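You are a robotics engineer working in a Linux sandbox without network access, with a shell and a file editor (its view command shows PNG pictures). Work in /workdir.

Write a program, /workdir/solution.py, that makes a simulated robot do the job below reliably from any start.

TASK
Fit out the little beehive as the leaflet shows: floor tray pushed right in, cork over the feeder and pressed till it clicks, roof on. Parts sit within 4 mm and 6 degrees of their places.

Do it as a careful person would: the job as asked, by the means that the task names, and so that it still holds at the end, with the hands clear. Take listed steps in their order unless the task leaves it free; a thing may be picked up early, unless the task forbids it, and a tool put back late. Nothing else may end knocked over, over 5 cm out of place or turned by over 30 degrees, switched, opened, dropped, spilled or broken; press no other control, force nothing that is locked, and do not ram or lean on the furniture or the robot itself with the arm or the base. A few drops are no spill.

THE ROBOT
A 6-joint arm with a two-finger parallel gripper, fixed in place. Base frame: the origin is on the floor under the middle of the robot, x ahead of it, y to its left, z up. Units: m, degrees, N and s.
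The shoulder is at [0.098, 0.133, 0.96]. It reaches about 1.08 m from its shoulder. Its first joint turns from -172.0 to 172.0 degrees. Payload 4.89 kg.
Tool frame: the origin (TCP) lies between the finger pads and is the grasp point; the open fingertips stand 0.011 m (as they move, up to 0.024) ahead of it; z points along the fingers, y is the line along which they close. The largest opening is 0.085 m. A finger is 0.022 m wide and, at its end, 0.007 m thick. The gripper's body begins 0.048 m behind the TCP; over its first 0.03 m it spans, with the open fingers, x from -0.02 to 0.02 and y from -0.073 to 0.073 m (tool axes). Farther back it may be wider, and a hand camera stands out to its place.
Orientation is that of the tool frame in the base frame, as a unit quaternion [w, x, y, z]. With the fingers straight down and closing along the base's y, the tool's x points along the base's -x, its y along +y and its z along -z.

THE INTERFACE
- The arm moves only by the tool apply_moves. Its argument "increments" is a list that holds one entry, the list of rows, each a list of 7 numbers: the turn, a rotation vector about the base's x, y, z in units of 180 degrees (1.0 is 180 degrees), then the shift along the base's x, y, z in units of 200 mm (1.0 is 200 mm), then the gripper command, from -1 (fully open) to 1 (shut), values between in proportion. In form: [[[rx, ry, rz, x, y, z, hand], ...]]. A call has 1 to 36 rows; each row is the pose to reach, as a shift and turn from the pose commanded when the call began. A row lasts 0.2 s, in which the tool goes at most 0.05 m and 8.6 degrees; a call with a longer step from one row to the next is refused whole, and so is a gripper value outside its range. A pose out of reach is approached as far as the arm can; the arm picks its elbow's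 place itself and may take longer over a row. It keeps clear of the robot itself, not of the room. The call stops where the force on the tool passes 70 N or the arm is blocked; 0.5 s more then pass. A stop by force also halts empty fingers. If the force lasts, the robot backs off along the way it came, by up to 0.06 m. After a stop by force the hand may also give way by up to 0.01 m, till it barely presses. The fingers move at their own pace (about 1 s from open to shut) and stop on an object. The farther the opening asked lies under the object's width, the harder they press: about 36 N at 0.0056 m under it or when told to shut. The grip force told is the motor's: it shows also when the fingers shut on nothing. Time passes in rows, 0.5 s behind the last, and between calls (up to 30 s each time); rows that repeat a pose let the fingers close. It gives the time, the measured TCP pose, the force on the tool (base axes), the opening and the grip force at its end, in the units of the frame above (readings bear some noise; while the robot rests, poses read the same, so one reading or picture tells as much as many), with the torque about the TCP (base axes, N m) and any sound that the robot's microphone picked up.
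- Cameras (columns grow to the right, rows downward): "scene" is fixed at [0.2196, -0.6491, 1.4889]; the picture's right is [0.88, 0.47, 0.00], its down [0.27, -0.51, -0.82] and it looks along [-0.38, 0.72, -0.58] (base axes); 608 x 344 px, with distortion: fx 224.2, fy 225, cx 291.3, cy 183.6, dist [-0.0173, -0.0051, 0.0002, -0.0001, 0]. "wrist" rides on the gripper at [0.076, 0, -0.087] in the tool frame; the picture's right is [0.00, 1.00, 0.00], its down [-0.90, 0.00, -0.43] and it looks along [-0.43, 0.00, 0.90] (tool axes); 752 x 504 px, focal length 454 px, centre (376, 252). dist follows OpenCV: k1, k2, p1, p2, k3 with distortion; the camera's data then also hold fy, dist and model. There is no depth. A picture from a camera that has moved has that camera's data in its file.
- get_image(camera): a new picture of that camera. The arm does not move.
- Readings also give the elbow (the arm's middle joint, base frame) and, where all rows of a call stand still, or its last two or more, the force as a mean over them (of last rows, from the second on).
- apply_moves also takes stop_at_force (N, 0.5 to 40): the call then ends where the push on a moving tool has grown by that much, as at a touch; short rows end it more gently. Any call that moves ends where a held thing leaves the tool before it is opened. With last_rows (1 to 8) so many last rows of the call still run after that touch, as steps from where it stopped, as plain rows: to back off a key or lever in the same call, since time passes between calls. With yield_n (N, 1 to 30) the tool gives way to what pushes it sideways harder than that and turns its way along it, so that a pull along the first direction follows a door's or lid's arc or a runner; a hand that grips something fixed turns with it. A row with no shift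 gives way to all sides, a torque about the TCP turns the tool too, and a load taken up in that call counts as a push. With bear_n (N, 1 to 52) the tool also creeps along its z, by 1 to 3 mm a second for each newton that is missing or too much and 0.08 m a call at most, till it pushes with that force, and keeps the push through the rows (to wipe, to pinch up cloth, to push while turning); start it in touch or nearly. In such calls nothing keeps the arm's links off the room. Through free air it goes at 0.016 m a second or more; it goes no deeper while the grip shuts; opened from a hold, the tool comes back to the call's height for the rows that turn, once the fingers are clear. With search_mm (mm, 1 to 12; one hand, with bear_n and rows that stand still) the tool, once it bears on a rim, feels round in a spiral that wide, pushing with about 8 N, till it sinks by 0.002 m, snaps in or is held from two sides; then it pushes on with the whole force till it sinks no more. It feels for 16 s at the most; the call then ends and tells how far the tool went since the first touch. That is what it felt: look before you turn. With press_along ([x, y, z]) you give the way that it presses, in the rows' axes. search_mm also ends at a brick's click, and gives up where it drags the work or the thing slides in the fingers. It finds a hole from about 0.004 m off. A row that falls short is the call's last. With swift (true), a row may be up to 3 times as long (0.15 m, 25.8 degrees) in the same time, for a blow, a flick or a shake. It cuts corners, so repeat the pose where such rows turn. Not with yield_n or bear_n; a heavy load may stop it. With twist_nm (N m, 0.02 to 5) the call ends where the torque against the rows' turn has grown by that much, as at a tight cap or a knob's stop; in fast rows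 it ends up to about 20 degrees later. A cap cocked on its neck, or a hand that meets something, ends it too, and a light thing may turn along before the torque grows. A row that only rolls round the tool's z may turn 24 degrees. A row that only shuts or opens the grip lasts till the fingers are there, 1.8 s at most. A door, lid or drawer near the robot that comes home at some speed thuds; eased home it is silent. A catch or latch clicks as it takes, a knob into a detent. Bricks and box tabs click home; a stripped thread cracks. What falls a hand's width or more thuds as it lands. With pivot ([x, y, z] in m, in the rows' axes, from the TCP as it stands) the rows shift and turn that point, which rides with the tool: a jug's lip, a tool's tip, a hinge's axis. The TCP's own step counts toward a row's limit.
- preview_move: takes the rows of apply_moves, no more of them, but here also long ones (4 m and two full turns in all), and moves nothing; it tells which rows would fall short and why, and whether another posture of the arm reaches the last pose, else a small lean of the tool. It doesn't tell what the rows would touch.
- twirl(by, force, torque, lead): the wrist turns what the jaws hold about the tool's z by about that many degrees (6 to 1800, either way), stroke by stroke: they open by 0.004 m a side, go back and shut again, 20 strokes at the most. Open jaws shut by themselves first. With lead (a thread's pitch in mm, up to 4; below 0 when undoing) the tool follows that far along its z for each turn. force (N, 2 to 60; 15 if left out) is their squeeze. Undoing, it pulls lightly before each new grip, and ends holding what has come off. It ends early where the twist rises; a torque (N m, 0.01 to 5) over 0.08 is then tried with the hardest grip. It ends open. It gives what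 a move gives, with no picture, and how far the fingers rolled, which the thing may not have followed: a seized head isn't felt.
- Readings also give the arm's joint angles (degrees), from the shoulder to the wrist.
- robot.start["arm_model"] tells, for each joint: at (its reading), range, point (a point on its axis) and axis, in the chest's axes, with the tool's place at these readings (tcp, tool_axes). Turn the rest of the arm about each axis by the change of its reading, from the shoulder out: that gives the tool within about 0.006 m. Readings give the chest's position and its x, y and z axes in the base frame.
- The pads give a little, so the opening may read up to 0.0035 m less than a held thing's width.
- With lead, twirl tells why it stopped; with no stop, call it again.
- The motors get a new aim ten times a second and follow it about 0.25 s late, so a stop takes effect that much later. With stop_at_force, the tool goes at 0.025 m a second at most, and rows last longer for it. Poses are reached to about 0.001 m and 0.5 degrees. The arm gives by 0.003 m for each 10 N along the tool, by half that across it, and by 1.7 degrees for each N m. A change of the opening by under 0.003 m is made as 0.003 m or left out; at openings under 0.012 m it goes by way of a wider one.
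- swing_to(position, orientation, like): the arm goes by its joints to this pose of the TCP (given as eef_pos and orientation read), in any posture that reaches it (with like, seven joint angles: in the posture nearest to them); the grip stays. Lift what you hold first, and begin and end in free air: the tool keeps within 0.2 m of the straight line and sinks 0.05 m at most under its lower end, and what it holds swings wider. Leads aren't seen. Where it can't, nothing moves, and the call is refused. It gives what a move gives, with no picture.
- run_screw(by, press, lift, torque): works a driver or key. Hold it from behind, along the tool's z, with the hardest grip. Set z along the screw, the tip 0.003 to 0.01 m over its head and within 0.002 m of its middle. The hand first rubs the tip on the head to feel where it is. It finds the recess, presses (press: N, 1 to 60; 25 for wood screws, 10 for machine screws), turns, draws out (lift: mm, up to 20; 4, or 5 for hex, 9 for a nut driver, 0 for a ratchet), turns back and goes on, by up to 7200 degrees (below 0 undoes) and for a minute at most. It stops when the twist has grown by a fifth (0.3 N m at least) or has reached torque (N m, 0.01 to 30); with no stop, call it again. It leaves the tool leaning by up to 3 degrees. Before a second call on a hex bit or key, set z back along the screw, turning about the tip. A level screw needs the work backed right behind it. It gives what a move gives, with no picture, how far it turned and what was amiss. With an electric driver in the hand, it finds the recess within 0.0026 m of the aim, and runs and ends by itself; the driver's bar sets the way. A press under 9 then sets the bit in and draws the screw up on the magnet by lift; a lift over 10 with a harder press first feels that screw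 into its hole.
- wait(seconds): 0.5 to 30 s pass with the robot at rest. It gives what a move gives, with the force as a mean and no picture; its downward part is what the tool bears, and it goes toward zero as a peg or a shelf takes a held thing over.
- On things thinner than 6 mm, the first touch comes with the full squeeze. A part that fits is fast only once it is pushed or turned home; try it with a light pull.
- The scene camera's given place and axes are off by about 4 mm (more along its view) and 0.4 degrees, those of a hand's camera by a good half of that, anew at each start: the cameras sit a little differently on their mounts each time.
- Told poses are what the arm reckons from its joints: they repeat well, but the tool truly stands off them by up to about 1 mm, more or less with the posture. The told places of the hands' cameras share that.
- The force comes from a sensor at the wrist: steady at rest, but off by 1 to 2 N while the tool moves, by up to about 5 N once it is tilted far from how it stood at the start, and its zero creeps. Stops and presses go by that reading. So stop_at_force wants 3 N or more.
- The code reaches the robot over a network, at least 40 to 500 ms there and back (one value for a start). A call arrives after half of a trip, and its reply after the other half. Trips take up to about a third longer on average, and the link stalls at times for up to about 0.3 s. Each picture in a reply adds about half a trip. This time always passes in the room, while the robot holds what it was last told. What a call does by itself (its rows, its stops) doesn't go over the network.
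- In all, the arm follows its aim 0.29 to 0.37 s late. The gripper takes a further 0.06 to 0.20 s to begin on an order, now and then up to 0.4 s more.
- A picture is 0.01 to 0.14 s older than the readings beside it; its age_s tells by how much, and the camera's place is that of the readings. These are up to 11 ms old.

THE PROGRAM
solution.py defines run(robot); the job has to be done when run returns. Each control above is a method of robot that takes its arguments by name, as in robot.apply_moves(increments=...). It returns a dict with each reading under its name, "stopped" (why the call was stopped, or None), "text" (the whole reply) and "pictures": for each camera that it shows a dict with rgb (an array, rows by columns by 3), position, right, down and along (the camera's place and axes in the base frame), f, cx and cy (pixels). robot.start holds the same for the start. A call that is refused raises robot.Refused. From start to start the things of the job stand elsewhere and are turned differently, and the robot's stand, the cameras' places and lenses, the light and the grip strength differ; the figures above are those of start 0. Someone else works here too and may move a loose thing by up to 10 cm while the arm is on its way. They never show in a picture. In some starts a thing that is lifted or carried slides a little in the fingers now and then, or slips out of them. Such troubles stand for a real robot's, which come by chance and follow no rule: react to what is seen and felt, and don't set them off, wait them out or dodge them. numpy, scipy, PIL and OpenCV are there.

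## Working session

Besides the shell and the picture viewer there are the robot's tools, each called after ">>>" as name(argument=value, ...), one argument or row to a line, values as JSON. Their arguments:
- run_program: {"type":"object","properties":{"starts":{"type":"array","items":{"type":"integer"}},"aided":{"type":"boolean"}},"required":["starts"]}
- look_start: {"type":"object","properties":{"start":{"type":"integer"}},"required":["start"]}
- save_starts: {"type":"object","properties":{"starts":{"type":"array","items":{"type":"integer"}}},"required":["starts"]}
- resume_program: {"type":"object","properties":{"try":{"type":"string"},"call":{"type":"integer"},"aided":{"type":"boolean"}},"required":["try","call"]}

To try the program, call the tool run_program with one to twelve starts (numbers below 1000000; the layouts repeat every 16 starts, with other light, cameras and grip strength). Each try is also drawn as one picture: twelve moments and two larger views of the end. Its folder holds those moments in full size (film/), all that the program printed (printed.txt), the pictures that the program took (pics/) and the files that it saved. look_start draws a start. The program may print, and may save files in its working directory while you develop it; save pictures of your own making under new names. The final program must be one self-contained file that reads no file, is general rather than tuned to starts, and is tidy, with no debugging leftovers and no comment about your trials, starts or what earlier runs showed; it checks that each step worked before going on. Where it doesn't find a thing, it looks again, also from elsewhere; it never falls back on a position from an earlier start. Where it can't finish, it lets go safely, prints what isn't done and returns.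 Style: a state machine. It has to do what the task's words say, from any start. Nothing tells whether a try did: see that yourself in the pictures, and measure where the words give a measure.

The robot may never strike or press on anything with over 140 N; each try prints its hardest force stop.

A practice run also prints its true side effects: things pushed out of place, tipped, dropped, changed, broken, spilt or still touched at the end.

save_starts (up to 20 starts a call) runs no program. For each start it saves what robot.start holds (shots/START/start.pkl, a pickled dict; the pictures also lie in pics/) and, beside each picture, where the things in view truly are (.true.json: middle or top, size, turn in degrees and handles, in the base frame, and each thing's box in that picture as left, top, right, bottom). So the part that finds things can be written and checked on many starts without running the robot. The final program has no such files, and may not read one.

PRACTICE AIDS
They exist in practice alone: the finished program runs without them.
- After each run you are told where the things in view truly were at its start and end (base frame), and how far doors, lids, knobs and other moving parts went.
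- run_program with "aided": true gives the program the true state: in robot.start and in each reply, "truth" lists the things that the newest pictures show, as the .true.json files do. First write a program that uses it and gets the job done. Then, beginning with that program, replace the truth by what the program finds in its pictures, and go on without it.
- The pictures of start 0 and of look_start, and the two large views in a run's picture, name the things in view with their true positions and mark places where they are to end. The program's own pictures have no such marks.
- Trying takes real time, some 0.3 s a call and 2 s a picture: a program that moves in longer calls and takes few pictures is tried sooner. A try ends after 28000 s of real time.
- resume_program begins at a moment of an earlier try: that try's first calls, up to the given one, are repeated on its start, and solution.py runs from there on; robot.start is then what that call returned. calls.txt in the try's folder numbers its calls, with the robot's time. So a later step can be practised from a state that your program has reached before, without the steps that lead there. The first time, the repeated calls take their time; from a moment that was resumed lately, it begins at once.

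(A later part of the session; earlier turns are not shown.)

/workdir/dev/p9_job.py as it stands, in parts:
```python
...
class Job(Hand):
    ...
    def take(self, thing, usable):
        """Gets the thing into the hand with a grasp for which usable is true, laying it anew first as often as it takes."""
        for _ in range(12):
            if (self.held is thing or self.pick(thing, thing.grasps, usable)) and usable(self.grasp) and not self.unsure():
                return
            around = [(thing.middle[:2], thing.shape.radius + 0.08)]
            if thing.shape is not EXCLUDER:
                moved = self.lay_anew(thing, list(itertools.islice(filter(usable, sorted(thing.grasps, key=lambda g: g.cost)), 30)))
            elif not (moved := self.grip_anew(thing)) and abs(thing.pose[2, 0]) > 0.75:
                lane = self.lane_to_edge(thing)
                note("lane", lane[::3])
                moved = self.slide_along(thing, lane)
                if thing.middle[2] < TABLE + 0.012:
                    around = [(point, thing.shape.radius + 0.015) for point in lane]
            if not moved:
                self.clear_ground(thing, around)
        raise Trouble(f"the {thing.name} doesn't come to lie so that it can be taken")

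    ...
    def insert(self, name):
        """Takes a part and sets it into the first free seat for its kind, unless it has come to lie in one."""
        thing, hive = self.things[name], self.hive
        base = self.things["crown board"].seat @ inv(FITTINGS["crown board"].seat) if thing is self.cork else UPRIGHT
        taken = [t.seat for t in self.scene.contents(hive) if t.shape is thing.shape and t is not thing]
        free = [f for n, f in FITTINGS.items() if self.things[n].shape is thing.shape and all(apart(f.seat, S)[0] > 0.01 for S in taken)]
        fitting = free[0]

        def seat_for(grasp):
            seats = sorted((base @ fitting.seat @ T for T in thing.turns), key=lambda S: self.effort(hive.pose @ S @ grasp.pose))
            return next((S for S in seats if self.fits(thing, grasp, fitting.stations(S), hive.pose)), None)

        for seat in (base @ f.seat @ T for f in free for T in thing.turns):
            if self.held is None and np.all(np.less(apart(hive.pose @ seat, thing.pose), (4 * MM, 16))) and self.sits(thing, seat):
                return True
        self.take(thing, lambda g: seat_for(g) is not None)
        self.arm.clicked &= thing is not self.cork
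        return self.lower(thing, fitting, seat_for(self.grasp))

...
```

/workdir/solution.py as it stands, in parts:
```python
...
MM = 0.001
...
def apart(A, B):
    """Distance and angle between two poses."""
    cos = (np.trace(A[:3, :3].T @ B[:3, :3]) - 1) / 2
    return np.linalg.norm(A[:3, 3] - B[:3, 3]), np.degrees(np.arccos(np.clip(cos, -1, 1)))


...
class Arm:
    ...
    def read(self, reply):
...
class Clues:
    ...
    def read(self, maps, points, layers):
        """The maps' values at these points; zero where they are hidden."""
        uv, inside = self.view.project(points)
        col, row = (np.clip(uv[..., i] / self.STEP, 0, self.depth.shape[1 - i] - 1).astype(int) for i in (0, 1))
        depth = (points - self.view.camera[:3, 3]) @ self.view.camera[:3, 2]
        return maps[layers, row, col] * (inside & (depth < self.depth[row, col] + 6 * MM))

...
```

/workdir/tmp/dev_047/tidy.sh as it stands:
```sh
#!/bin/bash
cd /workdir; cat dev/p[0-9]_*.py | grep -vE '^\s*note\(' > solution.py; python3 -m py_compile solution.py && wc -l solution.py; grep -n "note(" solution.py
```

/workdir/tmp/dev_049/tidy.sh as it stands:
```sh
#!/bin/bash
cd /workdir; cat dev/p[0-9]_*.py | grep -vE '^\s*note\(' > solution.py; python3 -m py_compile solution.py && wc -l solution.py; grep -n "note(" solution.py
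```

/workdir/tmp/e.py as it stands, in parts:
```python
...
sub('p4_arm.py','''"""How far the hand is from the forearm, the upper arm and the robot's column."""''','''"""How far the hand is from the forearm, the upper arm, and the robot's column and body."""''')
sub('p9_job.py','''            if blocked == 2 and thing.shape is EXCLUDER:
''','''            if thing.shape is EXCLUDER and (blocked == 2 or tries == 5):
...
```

```bash
cd /workdir; sed -n 190,228p runs/049_start164/log.txt | cut -c1-200; sed -n 1,80p dev/p2_parts.py | grep -n "LEDGE\|FRAME_SLOTS" 
```

```text
#262 v77 t620 refit hive [-0.1 -0.0 0.0|-0.0 -0.0 0.0] 0.7585 344
#263 v77 t621 settle 0 [0.18  0.16  0.663]
#265 v78 t628 hold frame 4 0.7781 86 [-0.1 -0.6 0.1|-0.2 0.2 0.1]
#265 v78 t628 refit hive [0.6 -0.2 -0.1|0.0 0.0 -0.1] 0.7179 222
#268 v78 t632    reply stopped in row 3: the held thing left the tool; the commanded pose is now the measured one [-0.1 -0.4  0.2] 
#269 v78 t634 settle 3 [0.205 0.341 0.418]
#270 v78 t637 TROUBLE the frame 4 slipped out of the fingers
#271 v78 t641 STATE put the frame 4 in
#280 v82 t658 refit hive [-0.6 -0.6 1.3|-0.0 0.0 -0.1] 0.5322 1923
#280 v82 t658 refit crown board [0.7 0.2 0.5|0.0 -0.0 0.1] 0.5776 530
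#280 v82 t658 refit rack [0.7 -1.7 1.4|0.0 -0.0 0.2] 0.5105 1040
#280 v82 t658 anyhow frame 4 0.6361 [605.7 87.2 778.4|-0.9 -0.5 -127.0] 0.5948 625 0.1541 0.0002908
#280 v82 t658 proof 0.6361 [605.7 87.2 778.4|-0.9 -0.5 -127.0] 0.5948 625 0.1541 0.0002908
#286 v85 t685 refit hive [0.5 0.1 -0.4|0.0 -0.0 0.1] 0.5661 2912
#286 v85 t685 refit crown board [0.0 -0.2 -0.1|-0.0 0.0 0.1] 0.5708 682
#286 v85 t685 refit rack [-0.3 0.5 -0.2|-0.0 -0.0 -0.0] 0.4905 1385
#286 v85 t685 anyhow frame 4 0.6808 [609.3 91.7 777.7|1.0 -2.2 53.0] 0.5738 1190 0.2513 2.555e-05
#286 v85 t685 proof 0.6808 [609.3 91.7 777.7|1.0 -2.2 53.0] 0.5738 1190 0.2513 2.555e-05
#286 v85 t685 found frame 4 [609.3 91.7 777.7|1.0 -2.2 53.0]
#290 v87 t716 refit hive [0.2 0.1 0.1|-0.0 -0.0 0.0] 0.5836 1050
#290 v87 t716 clear roof 0.02879
#290 v87 t716 grasp roof [0.0 0.0 85.3|0.0 180.0 0.0] 0 [ 0.   -0.    0.09]
#293 v88 t726 refit roof [-0.3 -0.4 -0.2|-0.0 -0.0 -0.1] 0.6573 181
#295 v88 t730 settle 1 [0.195 0.327 0.063]
#296 v89 t730 near 0.7565 147
#298 v89 t734 grip roof 0.02 41.9 [-0.6   0.38  0.24]
#298 v89 t734 draw out [0.0 0.0 25.0|0.0 0.0 0.0]
#300 v90 t737 hold roof 0.842 98 [0.0 0.3 0.4|0.2 -0.1 0.1]
#300 v90 t737 lay roof [340.0 560.0 740.0|0.0 0.0 30.0] [340.0 560.0 740.0|0.0 0.0 30.0]
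#310 v92 t764 refit roof [0.4 -0.6 0.2|0.0 -0.0 -0.4] 0.6713 627
#314 v94 t774 refit hive [-0.7 -0.4 0.3|-0.0 0.0 -0.0] 0.6398 925
#318 v96 t782 refit frame 4 [-4.1 -0.1 0.2|-0.1 2.5 0.0] 0.6784 365
#318 v96 t782 TROUBLE the frame 4 can't be taken
#319 v96 t791 STATE put the frame 4 in
#323 v98 t798 refit hive [1.0 0.3 -0.4|0.0 -0.0 0.0] 0.6596 1039
#324 v99 t798 refit hive [-0.2 0.3 -0.5|0.0 0.0 0.0] 0.7276 539
#324 v99 t798 refit frame 4 [1.6 -0.2 1.8|0.1 -0.7 -0.0] 0.8424 141
#324 v99 t798 sits frame 4 True [1.6 -0.2 1.8|0.1 -0.7 -0.0]
#324 v99 t798 STATE put the crown board in
5:FRAME_SLOTS = (-89, -53, -17, 19)
8:RIM, LEDGE, FLOOR, BOARD_REST = 146, 129, 26, 140
20:                   box(both(116), (56 * s, 62 * s), (FLOOR, LEDGE), drawn=False),
22:        for x in FRAME_SLOTS[:3]:
23:            solids.append(box((x + 11.5, x + 24.5), (56 * s, 62 * s), (LEDGE, 139.5)))
24:        solids += [box(xs, (56 * s, 62 * s), (LEDGE, 139.5)) for xs in ((-107.7, -100.5), (30.5, 40), (44.3, 107.7))]
38:LINING = Shape("wood", [box((GROOVE + 2.7 * s, GROOVE + 6.5 * s), (50 * t, 56 * t), (FLOOR, LEDGE)) for s in (-1, 1) for t in (-1, 1)]
```

```bash
cd /workdir; python3 - <<'E'
import sys
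sys.path.insert(0,'dev'); from ed import *
sub('p9_job.py',"np.all(np.less(apart(hive.pose @ seat, thing.pose), (4 * MM, 16)))","np.all(np.less(apart(hive.pose @ seat, thing.pose), (7 * MM, 16)))")
sub('p9_job.py',"for _ in range(12):\n            if (self.held is thing","for _ in range(16):\n            if (self.held is thing")
E
dev/tidy.sh; python3 -m pyflakes solution.py 2>&1 | head; awk 'length>130' solution.py | wc -l; awk 'length>140' solution.py | wc -l;  awk 'length>150' solution.py | wc -l
cat > dev/unused.py <<'E'
import ast,sys,re,collections
src=open('solution.py').read(); tree=ast.parse(src)
words=collections.Counter(re.findall(r'[A-Za-z_]\w*',src))
for n in ast.walk(tree):
    if isinstance(n,(ast.FunctionDef,ast.ClassDef)) and words[n.name]<2: print('unused def',n.name,n.lineno)
    if isinstance(n,ast.FunctionDef):
        st={x.id for x in ast.walk(n) if isinstance(x,ast.Name) and isinstance(x.ctx,ast.Store)}
        ld={x.id for x in ast.walk(n) if isinstance(x,ast.Name) and isinstance(x.ctx,ast.Load)}
        for v in st-ld-{'_'}: print('unused var',n.name,v,n.lineno)
        for a in n.args.args:
            if a.arg not in ld and a.arg!='self': print('unused arg',n.name,a.arg,n.lineno)
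    if isinstance(n,ast.Attribute) and isinstance(n.ctx,ast.Store) and words[n.attr]<2: print('unused attr',n.attr,n.lineno)
for n in tree.body:
    if isinstance(n,ast.Assign):
        for x in ast.walk(n):
            if isinstance(x,ast.Name) and isinstance(x.ctx,ast.Store) and words[x.id]<2: print('unused const',x.id,n.lineno)
    if isinstance(n,(ast.Import,ast.ImportFrom)):
        for a in n.names:
            if words[(a.asname or a.name).split('.')[0]]<2: print('unused import',a.name)
E
python3 dev/unused.py; grep -n "#" solution.py | cut -c1-170
```

```text
2554 solution.py
python3.13: No module named pyflakes
34
4
0
unused arg support shape 995
unused const FREE 498
27:# ---------------------------------------------------------------- poses
125:# ---------------------------------------------------------------- shapes
236:# ---------------------------------------------------------------- the parts (mm, origin under the middle)
299:# ---------------------------------------------------------------- the hand
361:# ---------------------------------------------------------------- pictures and edge fitting
611:# ---------------------------------------------------------------- the arm
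800:# ---------------------------------------------------------------- finding things by their colours
802:# Logarithms of red to green, of green to blue and of the brightness, less the table's: middle and spread.
1000:# ---------------------------------------------------------------- the things and the ways to hold them
1258:# ---------------------------------------------------------------- the table and what stands on it
1595:# ---------------------------------------------------------------- looking, taking and setting down
1637:    # moving
1682:    # looking
1797:    # taking and setting down
2087:# ---------------------------------------------------------------- the job
2163:    # the hive's place
2235:    # getting hold of a part
2269:    # bringing it to the hive
2315:    # the floor tray
2375:    # the parts that go in from above
2496:    # troubles
```

```bash
cd /workdir; sed -n 1,360p solution.py
```

```text
"""Fits out the little beehive as its leaflet shows.

The hand camera finds each part by fitting its solid model to the edges in the pictures. A state machine then takes
the leaflet's steps in order; each one plans a grasp and a way, looks at the part in the hand, sets it in with force
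stops, and checks the outcome by sight before the next begins.
"""
import collections
import copy
import functools
import itertools

import cv2
import numpy as np
from scipy.sparse.csgraph import dijkstra
from scipy.spatial import ConvexHull, KDTree
from scipy.spatial.transform import Rotation

MM = 0.001
TABLE = 0.74
X, Y, Z = np.eye(3)


class Trouble(Exception):
    """Something didn't go as it should; the step may be tried again."""


# ---------------------------------------------------------------- poses

def unit(v):
    return np.asarray(v, float) / np.linalg.norm(v)


def pose(p=(0, 0, 0), R=None):
    T = np.eye(4)
    T[:3, 3] = p
    if R is not None:
        T[:3, :3] = R
    return T


def shift(x=0.0, y=0.0, z=0.0):
    return pose((x, y, z))


def at_mm(x, y, z):
    return shift(x * MM, y * MM, z * MM)


def turn(axis, degrees):
    return pose(R=cv2.Rodrigues(unit(axis) * np.radians(degrees))[0])


def planar(x, y, yaw, z=TABLE):
    c, s = np.cos(np.radians(yaw)), np.sin(np.radians(yaw))
    return np.array([[c, -s, 0, x], [s, c, 0, y], [0, 0, 1, z], [0, 0, 0, 1.0]])


def planars(places):
    """A stack of poses on the table, from rows of x, y and yaw."""
    poses = np.tile(shift(z=TABLE), (len(places), 1, 1))
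    c, s = np.cos(np.radians(places[:, 2])), np.sin(np.radians(places[:, 2]))
    poses[:, 0, 0], poses[:, 0, 1], poses[:, 1, 0], poses[:, 1, 1], poses[:, :2, 3] = c, -s, s, c, places[:, :2]
    return poses


def twist(v):
    """The pose of a shift (first three) and a rotation vector (last three)."""
    return pose(v[:3], cv2.Rodrigues(np.array(v[3:], float))[0])


def jitters(random, count, metres, radians):
    """A stack of random small poses, the first of them no move at all; without radians, they are turned anyhow."""
    scales = np.sqrt(np.linspace(0, 1, count))[:, None]
    turns = Rotation.from_rotvec(random.normal(size=(count, 3)) * scales * radians) if radians else Rotation.random(count, random)
    poses = np.tile(np.eye(4), (count, 1, 1))
    poses[:, :3, :3], poses[:, :3, 3] = turns.as_matrix(), random.normal(size=(count, 3)) * scales * metres
    return poses


def inv(T):
    return pose(-T[:3, :3].T @ T[:3, 3], T[:3, :3].T)


def move(T, points):
    return np.asarray(points) @ T[:3, :3].T + T[:3, 3]


def rotvec(R):
    return Rotation.from_matrix(R[:3, :3]).as_rotvec()


def resting(shape, T):
    """The pose T, raised or lowered until the shape stands on the level zero."""
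    return shift(z=-move(T, shape.corners)[:, 2].min()) @ T


def yaw_of(T):
    return np.degrees(np.arctan2(T[1, 0], T[0, 0]))


def levelled(T):
    """The nearest pose that stands flat on the table."""
    return planar(T[0, 3], T[1, 3], yaw_of(T))


def tilt_of(T):
    return np.degrees(np.arccos(np.clip(T[2, 2], -1, 1)))


def wrap(degrees):
    return (degrees + 180.0) % 360.0 - 180.0


def apart(A, B):
    """Distance and angle between two poses."""
    cos = (np.trace(A[:3, :3].T @ B[:3, :3]) - 1) / 2
    return np.linalg.norm(A[:3, 3] - B[:3, 3]), np.degrees(np.arccos(np.clip(cos, -1, 1)))


def blend(A, B, t):
    R = cv2.Rodrigues(rotvec(B[:3, :3] @ A[:3, :3].T) * t)[0] @ A[:3, :3]
    return pose(A[:3, 3] + (B[:3, 3] - A[:3, 3]) * t, R)


# ---------------------------------------------------------------- shapes

class Solid:
    """A convex piece of a thing, given by its corners in mm."""

    def __init__(self, corners, drawn=True):
        self.corners, self.drawn, self.colour = np.array(corners, float) * MM, drawn, None
        self.planes = np.unique(np.round(ConvexHull(self.corners).equations, 7) + 0.0, axis=0)

    def edge_points(self, spacing):
        """Rows of a point on an edge, the edge's direction, and the normals and the widths of its two faces."""
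        on = np.abs(self.corners @ self.planes[:, :3].T + self.planes[:, 3]) < 1e-6
        rows = []
        for i, j in itertools.combinations(range(len(self.planes)), 2):
            ends = self.corners[on[:, i] & on[:, j]]
            if len(ends) >= 2:
                a, b = max(itertools.combinations(ends, 2), key=lambda pair: np.linalg.norm(pair[0] - pair[1]))
                count = max(1, round(np.linalg.norm(b - a) / (spacing * MM)))
                widths = [np.linalg.norm(np.cross(self.corners[on[:, n]] - a, unit(b - a)), axis=1).max() for n in (i, j)]
                faces = np.r_[self.planes[i, :3], self.planes[j, :3], widths]
                rows += [np.r_[a + (b - a) * (k + 0.5) / count, unit(b - a), faces] for k in range(count)]
        return np.array(rows)


def box(xs, ys, zs, drawn=True):
    return Solid(list(itertools.product(xs, ys, zs)), drawn)


def prism(outline, axis, ends, drawn=True):
    return Solid([np.insert(np.array(p, float), axis, e) for p in outline for e in ends], drawn)


def painted(colour, *solids):
    for solid in solids:
        solid.colour = solid.colour or colour
    return list(solids)


def circle(x, y, radius, n=20):
    a = np.arange(n) * 2 * np.pi / n
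    return np.stack([x + radius * np.cos(a), y + radius * np.sin(a)], 1)


def both(half):
    return -half, half


class Bulk:
    """The room that a thing made of solids takes up."""

    def __init__(self, solids):
        self.solids = solids
        self.corners = np.vstack([s.corners for s in solids])
        self.low, self.high = self.corners.min(0), self.corners.max(0)
        self.middle = (self.low + self.high) / 2
        self.radius = np.linalg.norm(self.corners - self.middle, axis=1).max()
        self.planes = np.vstack([s.planes for s in solids])
        self.first = np.cumsum([0] + [len(s.planes) for s in solids[:-1]])

    def depth(self, points):
        """About how far the points lie outside; below zero inside."""
        d = points @ self.planes[:, :3].T + self.planes[:, 3]
        return np.maximum.reduceat(d, self.first, axis=1).min(1)

    def hides(self, points, eye):
        """Whether the thing stands between each point and the eye."""
        d0 = points @ self.planes[:, :3].T + self.planes[:, 3]
        rate = self.planes[:, :3] @ eye + self.planes[:, 3] - d0
        rate[np.abs(rate) < 1e-12] = 1e-12
        t = -d0 / rate
        enter = np.maximum.reduceat(np.where(rate < 0, t, 0.0), self.first, axis=1)
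        leave = np.minimum.reduceat(np.where(rate > 0, t, 1.0), self.first, axis=1)
        return (np.maximum(enter, 0) < np.minimum(leave, 1)).any(1)


class Shape(Bulk):
    """A thing's bulk, with points along its outer edges and along marks (lines and their normals) drawn on it."""

    def __init__(self, colour, solids, spacing=5.0, marks=()):
        super().__init__(painted(colour, *solids))
        rows = np.vstack([s.edge_points(spacing) for s in solids if s.drawn])
        p, m, n = rows[:, :3], rows[:, 6:9], rows[:, 9:12]
        rows = rows[(self.depth(p + MM * (0.3 * m - 0.2 * n)) > 0) & (self.depth(p + MM * (0.3 * n - 0.2 * m)) > 0)]
        for line, normal in marks:
            line = np.array(line) * MM
            rows = np.vstack([rows] + [np.r_[(a + b) / 2, unit(b - a), normal, normal, 1, 1] for a, b in zip(line, line[1:])])
        self.points, self.tangents, self.left, self.right, self.widths = np.split(rows, (3, 6, 9, 12), axis=1)
        self.sharp = (np.sum(self.left * self.right, 1) < 0.88) | np.all(self.left == self.right, 1)
        self.cage = self._cage()

    def skin(self):
        """Points strewn evenly over the surface, their normals and their colours."""
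        random, hulls = np.random.default_rng(0), [ConvexHull(s.corners) for s in self.solids]
        triangles = np.vstack([hull.points[hull.simplices] for hull in hulls])
        normals = np.vstack([hull.equations[:, :3] for hull in hulls])
        colours = np.repeat([s.colour for s in self.solids], [len(hull.simplices) for hull in hulls])
        areas = np.linalg.norm(np.cross(triangles[:, 1] - triangles[:, 0], triangles[:, 2] - triangles[:, 0]), axis=1)
        k = random.choice(len(areas), 1500, p=areas / areas.sum())
        points = np.einsum("ni,nij->nj", random.dirichlet((1, 1, 1), len(k)), triangles[k])
        outer = self.depth(points + 0.5 * MM * normals[k]) > 0
        return points[outer], normals[k][outer], colours[k][outer]

    def _cage(self):
        """Points that stand for the shape in tests of room: along its outer edges and over its underside."""
        xs, ys = (np.linspace(a, b, 2 + int((b - a) / 0.02)) for a, b in zip(self.low[:2], self.high[:2]))
        under = np.array([(x, y, self.low[2]) for x in xs for y in ys])
        edges = Solid(self.corners / MM).edge_points(16)[:, :3]
        return np.vstack([p[self.depth(p) < 0.5 * MM] for p in (edges, under)] + [self.corners[ConvexHull(self.corners).vertices]])


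# ---------------------------------------------------------------- the parts (mm, origin under the middle)

FRAME_SLOTS = (-89, -53, -17, 19)
GROOVE, FEEDER_BAY, ENTRANCE, FEED_HOLE = 45.0, 80.9, -53.2, 81.0
RACK_SLOTS, RACK_SHEET = (-85, -43, -1, 41), 85
RIM, LEDGE, FLOOR, BOARD_REST = 146, 129, 26, 140


def hive_shape():
    solids = painted("wood", box(both(122), both(68), (0, 8)), box((ENTRANCE - 50, ENTRANCE + 50), (-98, -68), (20, FLOOR)))
    solids += painted("mesh", box(both(122), both(68), (18, FLOOR)), box((-105, 122), both(56), (8, 18), drawn=False))
    for s in (-1, 1):
        solids += painted("wood", box(both(122), (56 * s, 68 * s), (8, 18)),
                          box((ENTRANCE + 30.8 * s, ENTRANCE + 36 * s), (-73, -68), (FLOOR, 66)),
                          box((ENTRANCE + 26 * s, ENTRANCE + 36 * s), (-76, -73), (FLOOR, 66)))
        solids += [box(both(122), (62 * s, 68 * s), (FLOOR, RIM)),
                   box((116 * s, 122 * s), both(62), (FLOOR, RIM)),
                   box(both(116), (56 * s, 62 * s), (FLOOR, LEDGE), drawn=False),
                   box((110 * s, 116 * s), both(62), (FLOOR, BOARD_REST), drawn=False)]
        for x in FRAME_SLOTS[:3]:
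            solids.append(box((x + 11.5, x + 24.5), (56 * s, 62 * s), (LEDGE, 139.5)))
        solids += [box(xs, (56 * s, 62 * s), (LEDGE, 139.5)) for xs in ((-107.7, -100.5), (30.5, 40), (44.3, 107.7))]
    marks = [(np.insert(circle(56.5, 77.5, r), 1, -68, axis=1), -Y) for r in (24, 11.3)]
    for normal, ends in ((-Y, [(-122, -68), (122, -68)]), (Y, [(-122, 68), (122, 68)]),
                         (-X, [(-122, -68), (-122, 68)]), (X, [(122, -68), (122, 68)])):
        marks.append((np.c_[np.linspace(*ends, 24), np.full(24, FLOOR)], normal))
    return Shape("yellow", solids, 5, marks)


def rack_shape():
    blocks = ((-107.5, -95), (-75, -53), (-33, -11), (9, 31), (51, 81.5), (88.5, 107.5))
    return Shape("cork", [box(both(107.5), both(55), (0, 8))] + [box(b, both(55), (8, 28)) for b in blocks], 6)


HIVE = hive_shape()
LINING = Shape("wood", [box((GROOVE + 2.7 * s, GROOVE + 6.5 * s), (50 * t, 56 * t), (FLOOR, LEDGE)) for s in (-1, 1) for t in (-1, 1)]
               + [box(both(109), both(55), (FLOOR, FLOOR + 1))])
RACK = rack_shape()
TRAY = Shape("white", [prism([(-98, -55), (100, -55), (105, -50), (105, 50), (100, 55), (-98, 55)], 2, (0, 3)),
              box((-105, -98), both(40), (0, 27.5))], 4)
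GATE = Shape("blue", [box(both(30), (-3, 0), (8, 72)), box(both(4.8), (-24.8, -3), (54.5, 72))]
             + [box(xs, (-3, 0), (0, 8)) for xs in ((-30, -18.2), (-12, -8.3), both(1.8), (8.3, 12), (18.2, 30))], 2.5)
EXCLUDER = Shape("steel", [box(both(2), both(55.5), (97, 111)), box(both(2), both(49.5), (0, 6)),
                  box(both(2), (-55.5, -49.5), (0, 97)), box(both(2), (49.5, 55.5), (0, 97)),
                  box(both(0.3), both(49.5), (6, 97), drawn=False)], 3,
                 [(np.linspace((-0.8, y, z), (0.8, y, z), count), normal)
                  for y in both(55.5) for z, count, normal in ((0, 12, np.sign(y) * Y), (111, 24, Z))])
EXCLUDER_ENDS = (EXCLUDER.points[:, 2] > 0.11) & (np.abs(EXCLUDER.tangents[:, 0]) > 0.9)
FEEDER = Shape("green", [box((24.5 * s, 27.5 * s), both(54.5), (0, 104)) for s in (-1, 1)]
               + [box(both(24.5), (51.5 * s, 54.5 * s), (0, 104)) for s in (-1, 1)]
               + [box(both(24.5), both(4), (3, 104)), box(both(24.5), both(51.5), (0, 3), drawn=False)], 4)
FRAME = Shape("wood", [box(both(9), both(61), (92, 100)), box(both(8), both(41), (0, 6)),
               box(both(8), (-47, -41), (0, 92)), box(both(8), (41, 47), (0, 92)),
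               *painted("yellow", box(both(5), both(41), (6, 92), drawn=False))], 3)
BOARD = Shape("wood", [box(both(115), both(61), (0, 6)), prism(circle(0, 0, 11, 16), 2, (6, 21))], 4,
              [(np.c_[circle(FEED_HOLE, 0, 15, 32), np.full(32, 6)], Z)])
CORK = Shape("cork", [prism(circle(0, 0, 20, 32), 2, (7, 19)), prism(circle(0, 0, 14), 2, (0, 7), drawn=False)], 3)
ROOF = Shape("red", [prism([(-88, 30), (-86.5, 25), (86.5, 25), (88, 30), (0, 62)], 0, both(138)),
              box(both(138), both(9.7), (50, 76)), box(both(130), both(76), (0, 25), drawn=False)], 5)
STAND = Shape("cork", [box((2.5 * s, 25 * s), both(32), (0, 26)) for s in (-1, 1)]
              + [box(both(2.5), both(32), (0, 6), drawn=False)], 4)


# ---------------------------------------------------------------- the hand

WIDEST = 0.085
CAMERA = pose((0.076, 0, -0.087), np.array([[0, 1, 0], [-0.9035, 0, -0.4286], [-0.4286, 0, 0.9035]]).T)


def tip_ahead(opening):
    """How far the fingertips stand ahead of the TCP."""
    return 0.011 + np.sqrt(0.0575 ** 2 - (opening / 2 - 0.0055) ** 2) - 0.044


def outer_link(opening):
    """The two ends (y, z in mm) of a finger's outer link."""
    y = opening / 2 / MM
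    return np.array([(y + 25.7, tip_ahead(opening) / MM - 51), (55.3 + 0.16 * y, -63.5 - 0.56 * y)])


def finger_outlines(opening):
    """Corners of convex pieces that cover the fingers, in the tool frame."""
    y, z = opening / 2 / MM, tip_ahead(opening) / MM
    pad = [(y + d, z + e) for d, e in ((0, 0), (7, -2), (0, -38), (13, -9), (13, -38))]
    link = [(y + d, z + e) for d, e in ((2, -38), (14, -38), (30, -50), (30, -62), (2, -62))]
    inner = [(y + 2, z - 46), (y + 14, z - 46), (6, -75), (25, -75)]
    outer = np.vstack([circle(*end, 6.5, 8) for end in outer_link(opening)])
    return [np.array([(x, s * a, e) for x in both(half) for a, e in outline]) * MM
            for s in (-1, 1) for half, outline in ((11, pad), (13, link), (19, inner), (12, outer))]


def pad_shape(opening):
    """The edges of the finger pads, in the tool frame."""
    y, z = opening / 2 / MM, tip_ahead(opening) / MM
    lines = []
    for s in (-1, 1):
        lines += [((11, s * (y + 1.15), z - 36), (11, s * (y + 1.15), z - 7), X),
                  ((11, s * (y + 6.45), z - 36), (11, s * (y + 6.45), z - 7), X),
                  ((11, s * (y + 2), z - 37.45), (11, s * (y + 6), z - 37.45), X),
                  ((-11, s * y, z - 33), (-11, s * y, z - 7), -s * Y),
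                  ((-5, s * y, z), (5, s * y, z), -s * Y)]
    marks = [(np.linspace(a, b, 2 + int(np.linalg.norm(np.subtract(a, b)) / 1.2)), n) for a, b, n in lines]
    return Shape(None, [box(both(1), both(1), (-60, -58))], 5, marks)


def hand_spheres(opening):
    """Spheres (x, y, z, radius) that fill the hand and its camera, in the tool frame; the fingers' come first."""
    y, z = opening / 2 / MM, tip_ahead(opening) / MM
    rows = []
    for s in (-1, 1):
        rows += [(x, s * (y + 3.7), z - d, 3.7) for x in both(7.5) for d in (3.5, 10, 17, 25, 33)]
        rows += [(x, s * (y + out), z - d, r) for x in both(3.5)
                 for out, d, r in ((3.7, 3.5, 3.7), (9.5, 10, 3.8), (8.8, 17, 6), (10, 25, 7.5), (12, 33, 8.5))]
    for s in (-1, 1):
        rows += [(x, s * (y + 10), z - 44, 8) for x in (-11, 0, 11)]
        rows += [(x, s * a, e, 8) for x in (-5, 5) for a, e in np.linspace(*outer_link(opening), 4)]
        rows += [(0, s * (y / 2 + 8), -64, 19), (0, s * 26, -90, 24)]
    rows += [(0, 0, -68, 20), (0, 0, -95, 33), (0, 0, -125, 39), (0, 0, -160, 42), (0, 0, -195, 42), (0, 0, -260, 43),
             (82, 0, -100, 33), (48, 0, -120, 20)]
    return np.array(rows) * MM


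FINGER_SPHERES = 40
```

```bash
cd /workdir; sed -n 360,800p solution.py
```

```text
# ---------------------------------------------------------------- pictures and edge fitting

class Mount:
    """How the hand camera truly sits, as a correction to its told place, and how firmly that is known."""

    def __init__(self):
        self.error = np.zeros(6)
        self.firmness = np.diag(1 / spread((3, 3, 3, 0.25, 0.25, 0.25)) ** 2)


class View:
    """A picture of the hand camera."""

    def __init__(self, picture, tool, opening, mount):
        self.rgb, self.tool, self.opening, self.mount = picture["rgb"], tool, opening, mount
        axes = np.array([picture["right"], picture["down"], picture["along"]], float).T
        u, _, vt = np.linalg.svd(axes)
        self.told = pose(picture["position"], u @ vt)
        self.f = np.array([picture["f"], picture.get("fy", picture["f"])])
        self.centre = np.array([picture["cx"], picture["cy"]]) - 0.5
        self.dist = np.array(picture.get("dist", np.zeros(5)), float)
        self.size = np.array(self.rgb.shape[1::-1])
        self.smooth = cv2.GaussianBlur(np.sqrt(self.rgb.astype(np.float32) + 8) * 16, (0, 0), 0.7)
        self.hand, self.tints = self._hand_mask(), None

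    @property
    def camera(self):
        return self.told @ twist(self.mount.error)

    def slopes(self):
        """The blurred picture's gradients: rows, columns, colours, (right, down)."""
        return np.stack(np.gradient(cv2.GaussianBlur(self.smooth, (0, 0), 2.0), axis=(1, 0)), -1)

    def seen_from(self, tool):
        """The same camera with the tool at another pose, to tell what would be in sight from there."""
        view = copy.copy(self)
        view.told, view.tool = tool @ inv(self.tool) @ self.told, tool
        return view

    def _hand_mask(self):
        mask = np.zeros(self.rgb.shape[:2], np.uint8)
        for corners in finger_outlines(self.opening):
            uv = self.project(move(self.tool, corners))[0]
            cv2.fillConvexPoly(mask, cv2.convexHull(uv.astype(np.int32)), 1)
        return cv2.dilate(mask, np.ones((9, 9), np.uint8)) > 0

    def project(self, points, border=3):
        """Pixels of points in the base frame, and whether they lie in the picture."""
        q = move(inv(self.camera), points)
        xy = q[..., :2] / np.maximum(q[..., 2:], 0.005)
        ahead = q[..., 2] > 0.02
        if self.dist.any():
            k1, k2, p1, p2, k3 = self.dist
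            x, y = xy[..., 0], xy[..., 1]
            r = np.minimum(x * x + y * y, 2.0)
            xy = xy * (1 + r * (k1 + r * (k2 + r * k3)))[..., None] + np.stack(
                [2 * p1 * x * y + p2 * (r + 2 * x * x), p1 * (r + 2 * y * y) + 2 * p2 * x * y], -1)
        uv = xy * self.f + self.centre
        return uv, ahead & (uv > border).all(-1) & (uv < self.size - 1 - border).all(-1)

    def pixels(self, points):
        """Rows and columns of points, and whether the camera can see them past the fingers."""
        uv, inside = self.project(points)
        col = np.clip(uv[..., 0] + 0.5, 0, self.size[0] - 1).astype(int)
        row = np.clip(uv[..., 1] + 0.5, 0, self.size[1] - 1).astype(int)
        return row, col, inside & ~self.hand[row, col]

    def rays(self, step):
        """Directions, in the base frame, through the middles of squares of so many pixels; of depth one."""
        uv = np.stack(np.meshgrid(*(np.arange(n // step) * step + (step - 1) / 2 for n in self.size)), -1)
        K = np.array([[self.f[0], 0, self.centre[0]], [0, self.f[1], self.centre[1]], [0, 0, 1]])
        xy = cv2.undistortPoints(uv.reshape(-1, 1, 2), K, self.dist).reshape(uv.shape)
        return np.insert(xy, 2, 1, axis=2) @ self.camera[:3, :3].T

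    def unhidden(self, points, things):
        clear = np.ones(len(points), bool)
        for shape, T in things:
            back = inv(T)
            clear &= ~shape.hides(move(back, points), move(back, self.camera[:3, 3]))
        return clear

    def visible(self, shape, T, others=(), past_hand=False):
        """Indices of the shape's edge points that show in this picture."""
        sight = move(inv(T), self.camera[:3, 3]) - shape.points
        distance = np.linalg.norm(sight, axis=1)
        sight /= distance[:, None]
        a, b = np.sum(sight * shape.left, 1), np.sum(sight * shape.right, 1)
        narrower = np.minimum(a * shape.widths[:, 0], b * shape.widths[:, 1]) * self.f[0] / distance
        points = move(T, shape.points)
        seen = self.project(points)[1] if past_hand else self.pixels(points)[2]
        seen &= (a * b < 0) | shape.sharp & (np.minimum(a, b) > 0.05) & (narrower > 2.5)
        k = np.flatnonzero(seen & (np.abs(np.sum(sight * shape.tangents, 1)) < 0.999))
        lifted = move(T, shape.points[k] + 0.2 * MM * (shape.left[k] + shape.right[k]))
        return k[self.unhidden(lifted, [(shape, T), *others])]

    def edge_hits(self, shape, T, k, reach):
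        """For edge points: their pixels, normals, the offsets to the likeliest picture edge, and the trust in it.

        An edge is trusted as far as one of its sides is plain.
        """
        uv = self.project(move(T, shape.points[k]))[0]
        along = self.project(move(T, shape.points[k] + 0.2 * MM * shape.tangents[k]))[0] - uv
        along /= np.linalg.norm(along, axis=1, keepdims=True) + 1e-9
        normal = np.stack([-along[:, 1], along[:, 0]], 1)
        steps = np.arange(-np.ceil(reach) - 6, np.ceil(reach) + 6.1, 0.5)
        spots = uv[:, None] + steps[None, :, None] * normal[:, None]
        profile = 0
        for side in (-2, -1, 0, 1, 2):
            at = (spots + side * along[:, None]).astype(np.float32)
            profile = profile + cv2.remap(self.smooth, at[..., 0], at[..., 1], cv2.INTER_LINEAR) / 5
        slope = np.linalg.norm(profile[:, 2:] - profile[:, :-2], axis=2)
        before, peak, after = slope[:, 10:-12], slope[:, 11:-11], slope[:, 12:-10]
        offsets = steps[12:-12] + 0.25 * (before - after) / np.minimum(before - 2 * peak + after, -1e-6)
        busy = cv2.blur(slope, (7, 1))
        plain = 1 / (1 + (np.minimum(busy[:, 3:-19], busy[:, 19:-3]) / 7) ** 2)
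        is_peak = (peak >= before) & (peak > after) & (peak > 3.5)
        merit = np.where(is_peak, np.sqrt(np.minimum(peak, 40)) * plain * np.exp(-(offsets / reach) ** 2), 0)
        best = np.arange(len(k)), merit.argmax(1)
        return uv, normal, offsets[best], (merit[best] > 0.5) * plain[best]

    def equations(self, shape, T, k, reach):
        """Weighted least-squares rows that draw the edges onto the picture's: by the thing's twist, by the mount's."""
        _, normal, offset, trust = self.edge_hits(shape, T, k, reach)
        p = shape.points[k]
        to_camera = inv(self.camera) @ T
        q = move(to_camera, p)
        n = normal * self.f / q[:, 2:]
        pull = np.c_[n, -np.sum(n * q[:, :2], 1) / q[:, 2]]
        local = pull @ to_camera[:3, :3]
        weight = np.sqrt(trust / (1 + (offset / (0.25 * reach)) ** 2))
        by_thing = np.c_[local, np.cross(p, local)] * weight[:, None]
        by_mount = -np.c_[pull, np.cross(q, pull)] * weight[:, None]
        return by_thing, by_mount, offset * weight


ON_TABLE = (50, 50, 0.02, 0.01, 0.01, 30)
FREE = (20, 20, 20, 20, 20, 20)


def spread(sigmas):
    """A pose's uncertainty, from mm and degrees to m and radians."""
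    return np.array(sigmas, float) * np.r_[[MM] * 3, [np.pi / 180] * 3]


def fit(views, shape, T, sigmas=ON_TABLE, others=(), reaches=(6, 4, 3, 2, 2, 1.5, 1.5), pivot=np.eye(4), prior=None):
    """Draws the pose T onto the pictures' edges; sigmas tell how far it may stray from the prior, in the pivot's axes."""
    carry = np.kron(np.eye(2), pivot[:3, :3])
    carry[:3, 3:] = np.cross(pivot[:3, 3], np.eye(3)).T @ pivot[:3, :3]
    prior = T if prior is None else prior
    stiff = np.diag(1 / spread(sigmas) ** 2)
    for i, reach in enumerate(reaches):
        if i % 3 == 0:
            seen = [(v, k) for v in views for k in [v.visible(shape, T, others)] if len(k)]
        off = inv(prior @ pivot) @ T @ pivot
        H, g = stiff.copy(), -stiff @ np.r_[off[:3, 3], rotvec(off)]
        for view, k in seen:
            J, _, r = view.equations(shape, T, k, reach)
            J = J @ carry
            H += J.T @ J
            g += J.T @ r
        T = T @ pivot @ twist(np.linalg.solve(H, g)) @ inv(pivot)
    return twist(np.r_[T[:3, 3], rotvec(T)])


def edge_match(views, shape, T, others=(), among=None):
    """The share of the shape's visible edge points, or of some among them, that lie on a picture edge, and their number."""
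    good = total = 0
    for view in views:
        k = view.visible(shape, T, others)
        k = k if among is None else k[among[k]]
        if len(k):
            _, _, offset, trust = view.edge_hits(shape, T, k, 2.0)
            good += np.sum(trust * np.exp(-(offset / 1.1) ** 2))
            total += len(k)
    return good / max(total, 1), total


def own_edges(views, shape, T, rival, others):
    """How well the pictures show those edges that the shape has at the pose T and lacks at a rival pose."""
    own = KDTree(move(rival, shape.points)).query(move(T, shape.points))[0] > 6 * MM
    match, count = edge_match(views, shape, T, others, own)
    return match * count / (count + 20)


def search(views, shape, T, sigmas, others=(), pivot=np.eye(4), keep=5):
    """Fits from the pose T and from the likeliest poses round it; gives the best fit's pose, match and edge count."""
    count = 2500 if keep else 1
    draws = np.random.default_rng(0).normal(size=(count, 6)) * np.linspace(0.15, 1, count)[:, None] ** 0.5
    steps = np.tile(np.eye(4), (len(draws), 1, 1))
    steps[:, :3, 3], turns = np.split(draws * spread(sigmas), 2, axis=1)
    steps[:, :3, :3] = Rotation.from_rotvec(turns).as_matrix()
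    poses, scores = T @ pivot @ steps @ inv(pivot), np.zeros(len(draws))
    for view in views:
        k = view.visible(shape, T, others)
        if len(k):
            k = k[::1 + len(k) // 200]
            normals = view.edge_hits(shape, T, k, 1)[1]
            row, col, seen = view.pixels(shape.points[k] @ poses[:, :3, :3].transpose(0, 2, 1) + poses[:, None, :3, 3])
            across = np.linalg.norm(np.sum(view.slopes[row, col] * normals[:, None], -1), axis=-1)
            scores += np.sum(np.sqrt(np.minimum(across, 12)) * seen, 1)
    starts, corners = [T], shape.cage[::1 + len(shape.cage) // 12]
    for start in poses[np.argsort(-scores)[:60]]:
        if len(starts) <= keep and all(np.abs(move(start, corners) - move(s, corners)).max() > 2.5 * MM for s in starts):
            starts.append(start)
    fits = [fit(views, shape, start, sigmas, others, (8, 5, 4, 3, 2, 2, 1.5, 1.5), pivot, T) for start in starts]
    found = [(F, *edge_match(views, shape, F, others)) for F in fits]
    return max(found, key=lambda f: f[1] * f[2] ** 0.3 * (1.03 if f is found[0] else 1))


def calibrate(mount, views, things):
    """Fits the camera's mount to the open finger pads and to things (shape, pose) on the table; gives their poses."""
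    pads, things = pad_shape(views[0].opening), [(shape, levelled(T)) for shape, T in things]
    stiff, prior = np.tile(1 / spread(ON_TABLE) ** 2, 1 + len(things)), mount.error
    for reach in (4, 3, 3, 2, 2, 1.5, 1.5, 1.5):
        H, g = np.diag(stiff), np.zeros(len(stiff))
        H[:6, :6], g[:6] = mount.firmness, mount.firmness @ (prior - mount.error)
        for view in views:
            for i, (shape, T) in enumerate(things):
                k = view.visible(shape, T, things[:i] + things[i + 1:])
                if len(k):
                    by_thing, by_mount, r = view.equations(shape, T, k, reach)
                    J, at = np.c_[by_mount, by_thing], np.r_[0:6, 6 + 6 * i:12 + 6 * i]
                    H[np.ix_(at, at)] += J.T @ J
                    g[at] += J.T @ r
            _, J, r = view.equations(pads, view.tool, view.visible(pads, view.tool, past_hand=True), reach + 1)
            H[:6, :6] += J.T @ J / len(views)
            g[:6] += J.T @ r / len(views)
        step = np.linalg.solve(H, g).reshape(-1, 6)
        mount.error = mount.error + step[0]
        things = [(shape, T @ twist(s)) for (shape, T), s in zip(things, step[1:])]
    mount.firmness = np.linalg.inv(np.linalg.inv(H)[:6, :6])
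    return [T for _, T in things]


def line_up(mount, views):
    """A first guess of the mount: the shift that puts the finger pads' edges on the strongest edges in the pictures."""
    view, pads = views[0], pad_shape(views[0].opening)
    mean = cv2.GaussianBlur(np.mean([v.smooth.mean(-1) for v in views], 0), (0, 0), 1.5)
    slopes = np.stack(np.gradient(mean)[::-1], -1)
    k = view.visible(pads, view.tool, past_hand=True)
    normals, points = view.edge_hits(pads, view.tool, k, 1)[1], move(view.tool, pads.points[k])
    shifts, scores = np.array(list(itertools.product(np.arange(-6, 6.1, 0.5) * MM, repeat=3))), []
    for some in np.array_split(shifts, 25):
        uv = view.project(points - (some @ view.camera[:3, :3].T)[:, None])[0]
        col, row = np.clip(uv + 0.5, 0, view.size - 1).astype(int).transpose(2, 0, 1)
        scores.extend(np.sqrt(np.abs(np.sum(slopes[row, col] * normals, -1))).sum(1))
    mount.error = mount.error + np.r_[shifts[np.argmax(scores)], 0, 0, 0]


# ---------------------------------------------------------------- the arm

class Kinematics:
    """The arm's joints for tool poses and back, in the elbow-up posture. Angles are in degrees."""

    UPPER, FORE, SIDE, WRIST, HAND = 0.425, 0.392, 0.134, 0.1, 0.242
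    BULK = np.array([(0, 0, -125, 45), (82, 0, -100, 14), (0, -45, -55, 42), (0, 45, -55, 42), (0, 0, 5, 50)]) * MM
    LEAN_BACK = ((20, 27, 37, 53, 68, 85, 102, 124), (-64, -21, -17, -14, -14, -9, -2, 8))

    def __init__(self, start):
        model = start["arm_model"]
        self.shoulder = np.array(start["chest position"]) + model["point"][0]
        limits = np.delete(np.array(model["range"], float), 2, axis=0)
        self.low = np.maximum(limits[:, 0], [-124, -64, 2, -64, 14, -180])
        self.high = np.minimum(limits[:, 1], [124, 112, 156, 219, 166, 180])
        self.spare, self.barred = np.array([4, 4, 11, 4, 4, 4]), []

    def joints(self, poses, at_ease=False):
        """Joint angles for a stack of poses; NaN where one is out of reach or, if asked, close to being so."""
        poses = np.asarray(poses).reshape(-1, 4, 4)
        ahead, across = poses[:, :3, 2], poses[:, :3, 0]
        w = poses[:, :3, 3] - self.HAND * ahead - self.shoulder
        with np.errstate(invalid="ignore"):
            base = np.arctan2(w[:, 1], w[:, 0]) - np.arcsin(self.SIDE / np.hypot(w[:, 0], w[:, 1]))
            out = np.stack([np.cos(base), np.sin(base), 0 * base], 1)
            swing = np.arccos(np.clip(np.sum(ahead * np.cross(Z, out), 1), -1, 1))
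            pitch = np.pi / 2 - np.arctan2(np.sum(ahead * out, 1), -ahead[:, 2])
            offset = out * np.sin(pitch)[:, None] + Z * np.cos(pitch)[:, None]
            r, h = np.sum(w * out, 1) - self.WRIST * np.sin(pitch), w[:, 2] - self.WRIST * np.cos(pitch)
            elbow = np.arccos((r * r + h * h - self.UPPER ** 2 - self.FORE ** 2) / (2 * self.UPPER * self.FORE))
            lift = np.arctan2(r, h) - np.arctan2(self.FORE * np.sin(elbow), self.UPPER + self.FORE * np.cos(elbow))
            roll = np.arctan2(np.sum(np.cross(-offset, across) * ahead, 1), np.sum(-offset * across, 1))
            q = np.degrees(np.stack([base, lift, elbow, lift + elbow + np.pi / 2 - pitch, swing, roll], 1))
            q[~(np.minimum(q - self.low, self.high - q) >= self.spare * at_ease).all(1)] = np.nan
            q[(self.own_gap(q) < 0.012 + 0.01 * at_ease) | (q[:, 1] < np.interp(q[:, 0], *self.LEAN_BACK) + 2 * at_ease)] = np.nan
            for centre, radius in self.barred:
                q[np.linalg.norm(q - centre, axis=1) < radius] = np.nan
        return q

    def bar(self, way, reached):
        """Keeps clear from now on of the postures just beyond the pose at which the robot gave up on this way."""
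        q = self.joints(way)
        gaps = np.nan_to_num(np.linalg.norm(q - self.joints(reached), axis=1), nan=np.inf)
        beyond = [i for i in range(np.argmin(gaps) + 1, len(q)) if 3 < gaps[i] < 30]
        self.barred += [(q[i], 0.8 * gaps[i]) for i in beyond[:3]]

    def own_gap(self, q):
        """How far the hand is from the forearm, the upper arm, and the robot's column and body."""
        knee, fore, first, _, poses = self.links(q)
        centres = self.BULK[:, :3] @ poses[:, :3, :3].transpose(0, 2, 1) + poses[:, None, :3, 3]
        side, shoulder, gaps = first - fore, np.broadcast_to(self.shoulder, knee.shape), []
        foot = 0 * shoulder
        for a, b, radius in ((knee, fore, 0.06), (shoulder + side, knee + side, 0.08), (shoulder - Z, shoulder, 0.13),
                             (foot, foot + 0.8 * Z, 0.25)):
            along, offsets = (b - a)[:, None], centres - a[:, None]
            t = np.clip(np.sum(offsets * along, 2) / np.sum(along * along, 2), 0, 1)
            gaps.append(np.linalg.norm(offsets - t[..., None] * along, axis=2) - self.BULK[:, 3] - radius)
        return np.min(gaps, (0, 2))

    def reaches(self, poses, at_ease=True):
        """Whether the arm can pass through these poses one after the other."""
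        q = self.joints(poses, at_ease)
        return not np.isnan(q).any() and (len(q) < 2 or np.abs(np.diff(q, axis=0)).max() < 40)

    def links(self, q):
        """Elbow, end of the forearm, the two wrist points and the tool's poses for a stack of joint angles."""
        base, lift, elbow, bend, swing, roll = np.radians(np.atleast_2d(q)).T
        out = np.stack([np.cos(base), np.sin(base), 0 * base], 1)
        side = np.cross(Z, out)

        def leaning(angle):
            return out * np.sin(angle)[:, None] + Z * np.cos(angle)[:, None]

        pitch = lift + elbow + np.pi / 2 - bend
        knee = self.shoulder + self.UPPER * leaning(lift)
        fore = knee + self.FORE * leaning(lift + elbow)
        first = fore + self.SIDE * side
        second = first + self.WRIST * leaning(pitch)
        ahead = leaning(pitch + np.pi / 2) * np.sin(swing)[:, None] + side * np.cos(swing)[:, None]
        across = -leaning(pitch) * np.cos(roll)[:, None] - np.cross(ahead, leaning(pitch)) * np.sin(roll)[:, None]
        poses = np.tile(np.eye(4), (len(base), 1, 1))
        poses[:, :3] = np.stack([across, np.cross(ahead, across), ahead, second + self.HAND * ahead], 2)
        return knee, fore, first, second, poses

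    def spheres(self, q):
        """Spheres (x, y, z, radius) along the forearm and the wrist, for a stack of joint angles."""
        knee, fore, first, second, _ = self.links(q)
        runs = ((knee, fore, (0.3, 0.45, 0.6, 0.72, 0.84, 0.94)), (fore, first, (-0.1, 0.25, 0.6, 0.95)),
                (first, second, (0.3, 0.65, 1.05)))
        centres = np.stack([a + (b - a) * t for a, b, ts in runs for t in ts], 1)
        return np.concatenate([centres, np.full(centres.shape[:2] + (1,), 0.046)], 2)


def straight(A, B, step=0.012, degrees=5.0):
    """Poses along the straight way from A to B, both included."""
    distance, angle = apart(A, B)
    return [blend(A, B, t) for t in np.linspace(0, 1, 2 + int(max(distance / step, angle / degrees)))]


def pointing(heading, lean=0.0, roll=0.0):
    """A tool pose that points down, leaning toward the heading; without roll, the camera stands behind it."""
    return turn(Z, heading) @ turn(Y, 180 - lean) @ turn(Z, roll)


def viewing(target, distance, heading, pitch):
    """The tool pose from which the camera sees the target along this heading and pitch."""
    camera = shift(*target) @ turn(Z, heading) @ turn(Y, 90 + pitch) @ turn(Z, 90) @ shift(z=-distance)
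    u, _, vt = np.linalg.svd(CAMERA[:3, :3])
    return camera @ inv(pose(CAMERA[:3, 3], u @ vt))


class Arm:
    """Moves the robot. It keeps the latest readings, and the pose last commanded as its aim."""

    def __init__(self, robot):
        self.robot, self.mount = robot, Mount()
        self.kinematics = Kinematics(robot.start)
        self.grip, self.clicked, self.random = -1.0, False, np.random.default_rng(0)
        self.read(robot.start)
        self.aim = self.tool

    def read(self, reply):
        self.reply = reply
        w, *xyz = reply["orientation"]
        self.tool = pose(reply["eef_pos"], Rotation.from_quat([*xyz, w]).as_matrix())
        self.opening = float(np.clip(reply["opening"], 0, WIDEST + MM))
        self.clicked |= any(sound in str(reply.get("heard")) for sound in ("snap", "click"))
        self.force = np.array(reply.get("mean force", reply["force"]), float)
        return reply

    def run(self, poses, **options):
        """Goes through the poses, one a row; tells why it was stopped, or None."""
        for first in range(0, len(poses), 36):
            part = poses[first:first + 36]
            rows = [[*(rotvec(T[:3, :3] @ self.aim[:3, :3].T) / np.pi), *((T[:3, 3] - self.aim[:3, 3]) / 0.2), self.grip]
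                    for T in part]
            stopped = self.read(self.robot.apply_moves(increments=[np.array(rows, float).tolist()], **options))["stopped"]
            if stopped:
                passed = [T for a, b in zip([self.aim] + part, part) for T in straight(a, b, 0.2 * MM, 1)]
                nearest = min(passed, key=lambda T: np.dot(apart(T, self.tool), (1, MM)))
                self.aim = nearest if "row's line" in stopped else self.tool
                return stopped
            if "out of reach" in self.reply["text"]:
                self.kinematics.bar([self.aim] + part, self.tool)
                self.aim = self.tool
                return "out of reach"
            self.aim = part[-1]
        return None

    def follow(self, way, speed=0.2, spin=38.0, **options):
        """Goes along a way of poses at about this speed (m/s and degrees/s), easing in and out if it is fast."""
        way, fast = [self.aim] + list(way), speed > 0.05
        costs = [max(d / speed, a / spin) + 1e-9 for d, a in map(apart, way, way[1:])]
        times = np.r_[0, np.cumsum(costs)]
        pace = np.ones(int(np.ceil(times[-1] / 0.2)) + fast)
        pace[[0, -1]] = 0.5 if fast else 1
        poses = []
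        for t in np.cumsum(pace) / pace.sum() * times[-1]:
            i = min(np.searchsorted(times, t, "right") - 1, len(costs) - 1)
            poses.append(blend(way[i], way[i + 1], (t - times[i]) / costs[i]))
        stopped = self.run(poses + poses[-1:] * fast, **options)
        if fast and not stopped:
            self.aim = blend(self.aim, self.tool, 0.4)
        return stopped

    def settle(self, target, points, tolerance, weights=(1, 1, 0.3)):
        """Comes to a pose in free air anew until these points of the tool frame stand within the tolerance.

        The arm leaves out small corrections, but each fresh approach ends a little differently.
        """
        for tries in range(12):
            error = move(self.tool, points) - move(target, points)
            if np.linalg.norm(error * weights, axis=1).max() < tolerance * (1 + 0.07 * tries):
                break
            self.aim = blend(self.aim, self.tool, 1 / (tries + 2))
            signs = self.random.choice((-1, 1), 5)
            aside = pose(target[:3, 3] + np.r_[signs[:2], 1] * 1.3 * MM, (turn(signs[2:], 0.9) @ target)[:3, :3])
            self.run([aside, target, target])
        self.aim = target

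    def open_to(self, opening):
        grip, self.grip = self.grip, float(np.clip(1 - 2 * opening / WIDEST, -1, 1))
        if grip != self.grip:
            self.run([self.aim])

    def picture(self):
        return View(self.robot.get_image(camera="wrist")["pictures"]["wrist"], self.tool, self.opening, self.mount)


# ---------------------------------------------------------------- finding things by their colours
```

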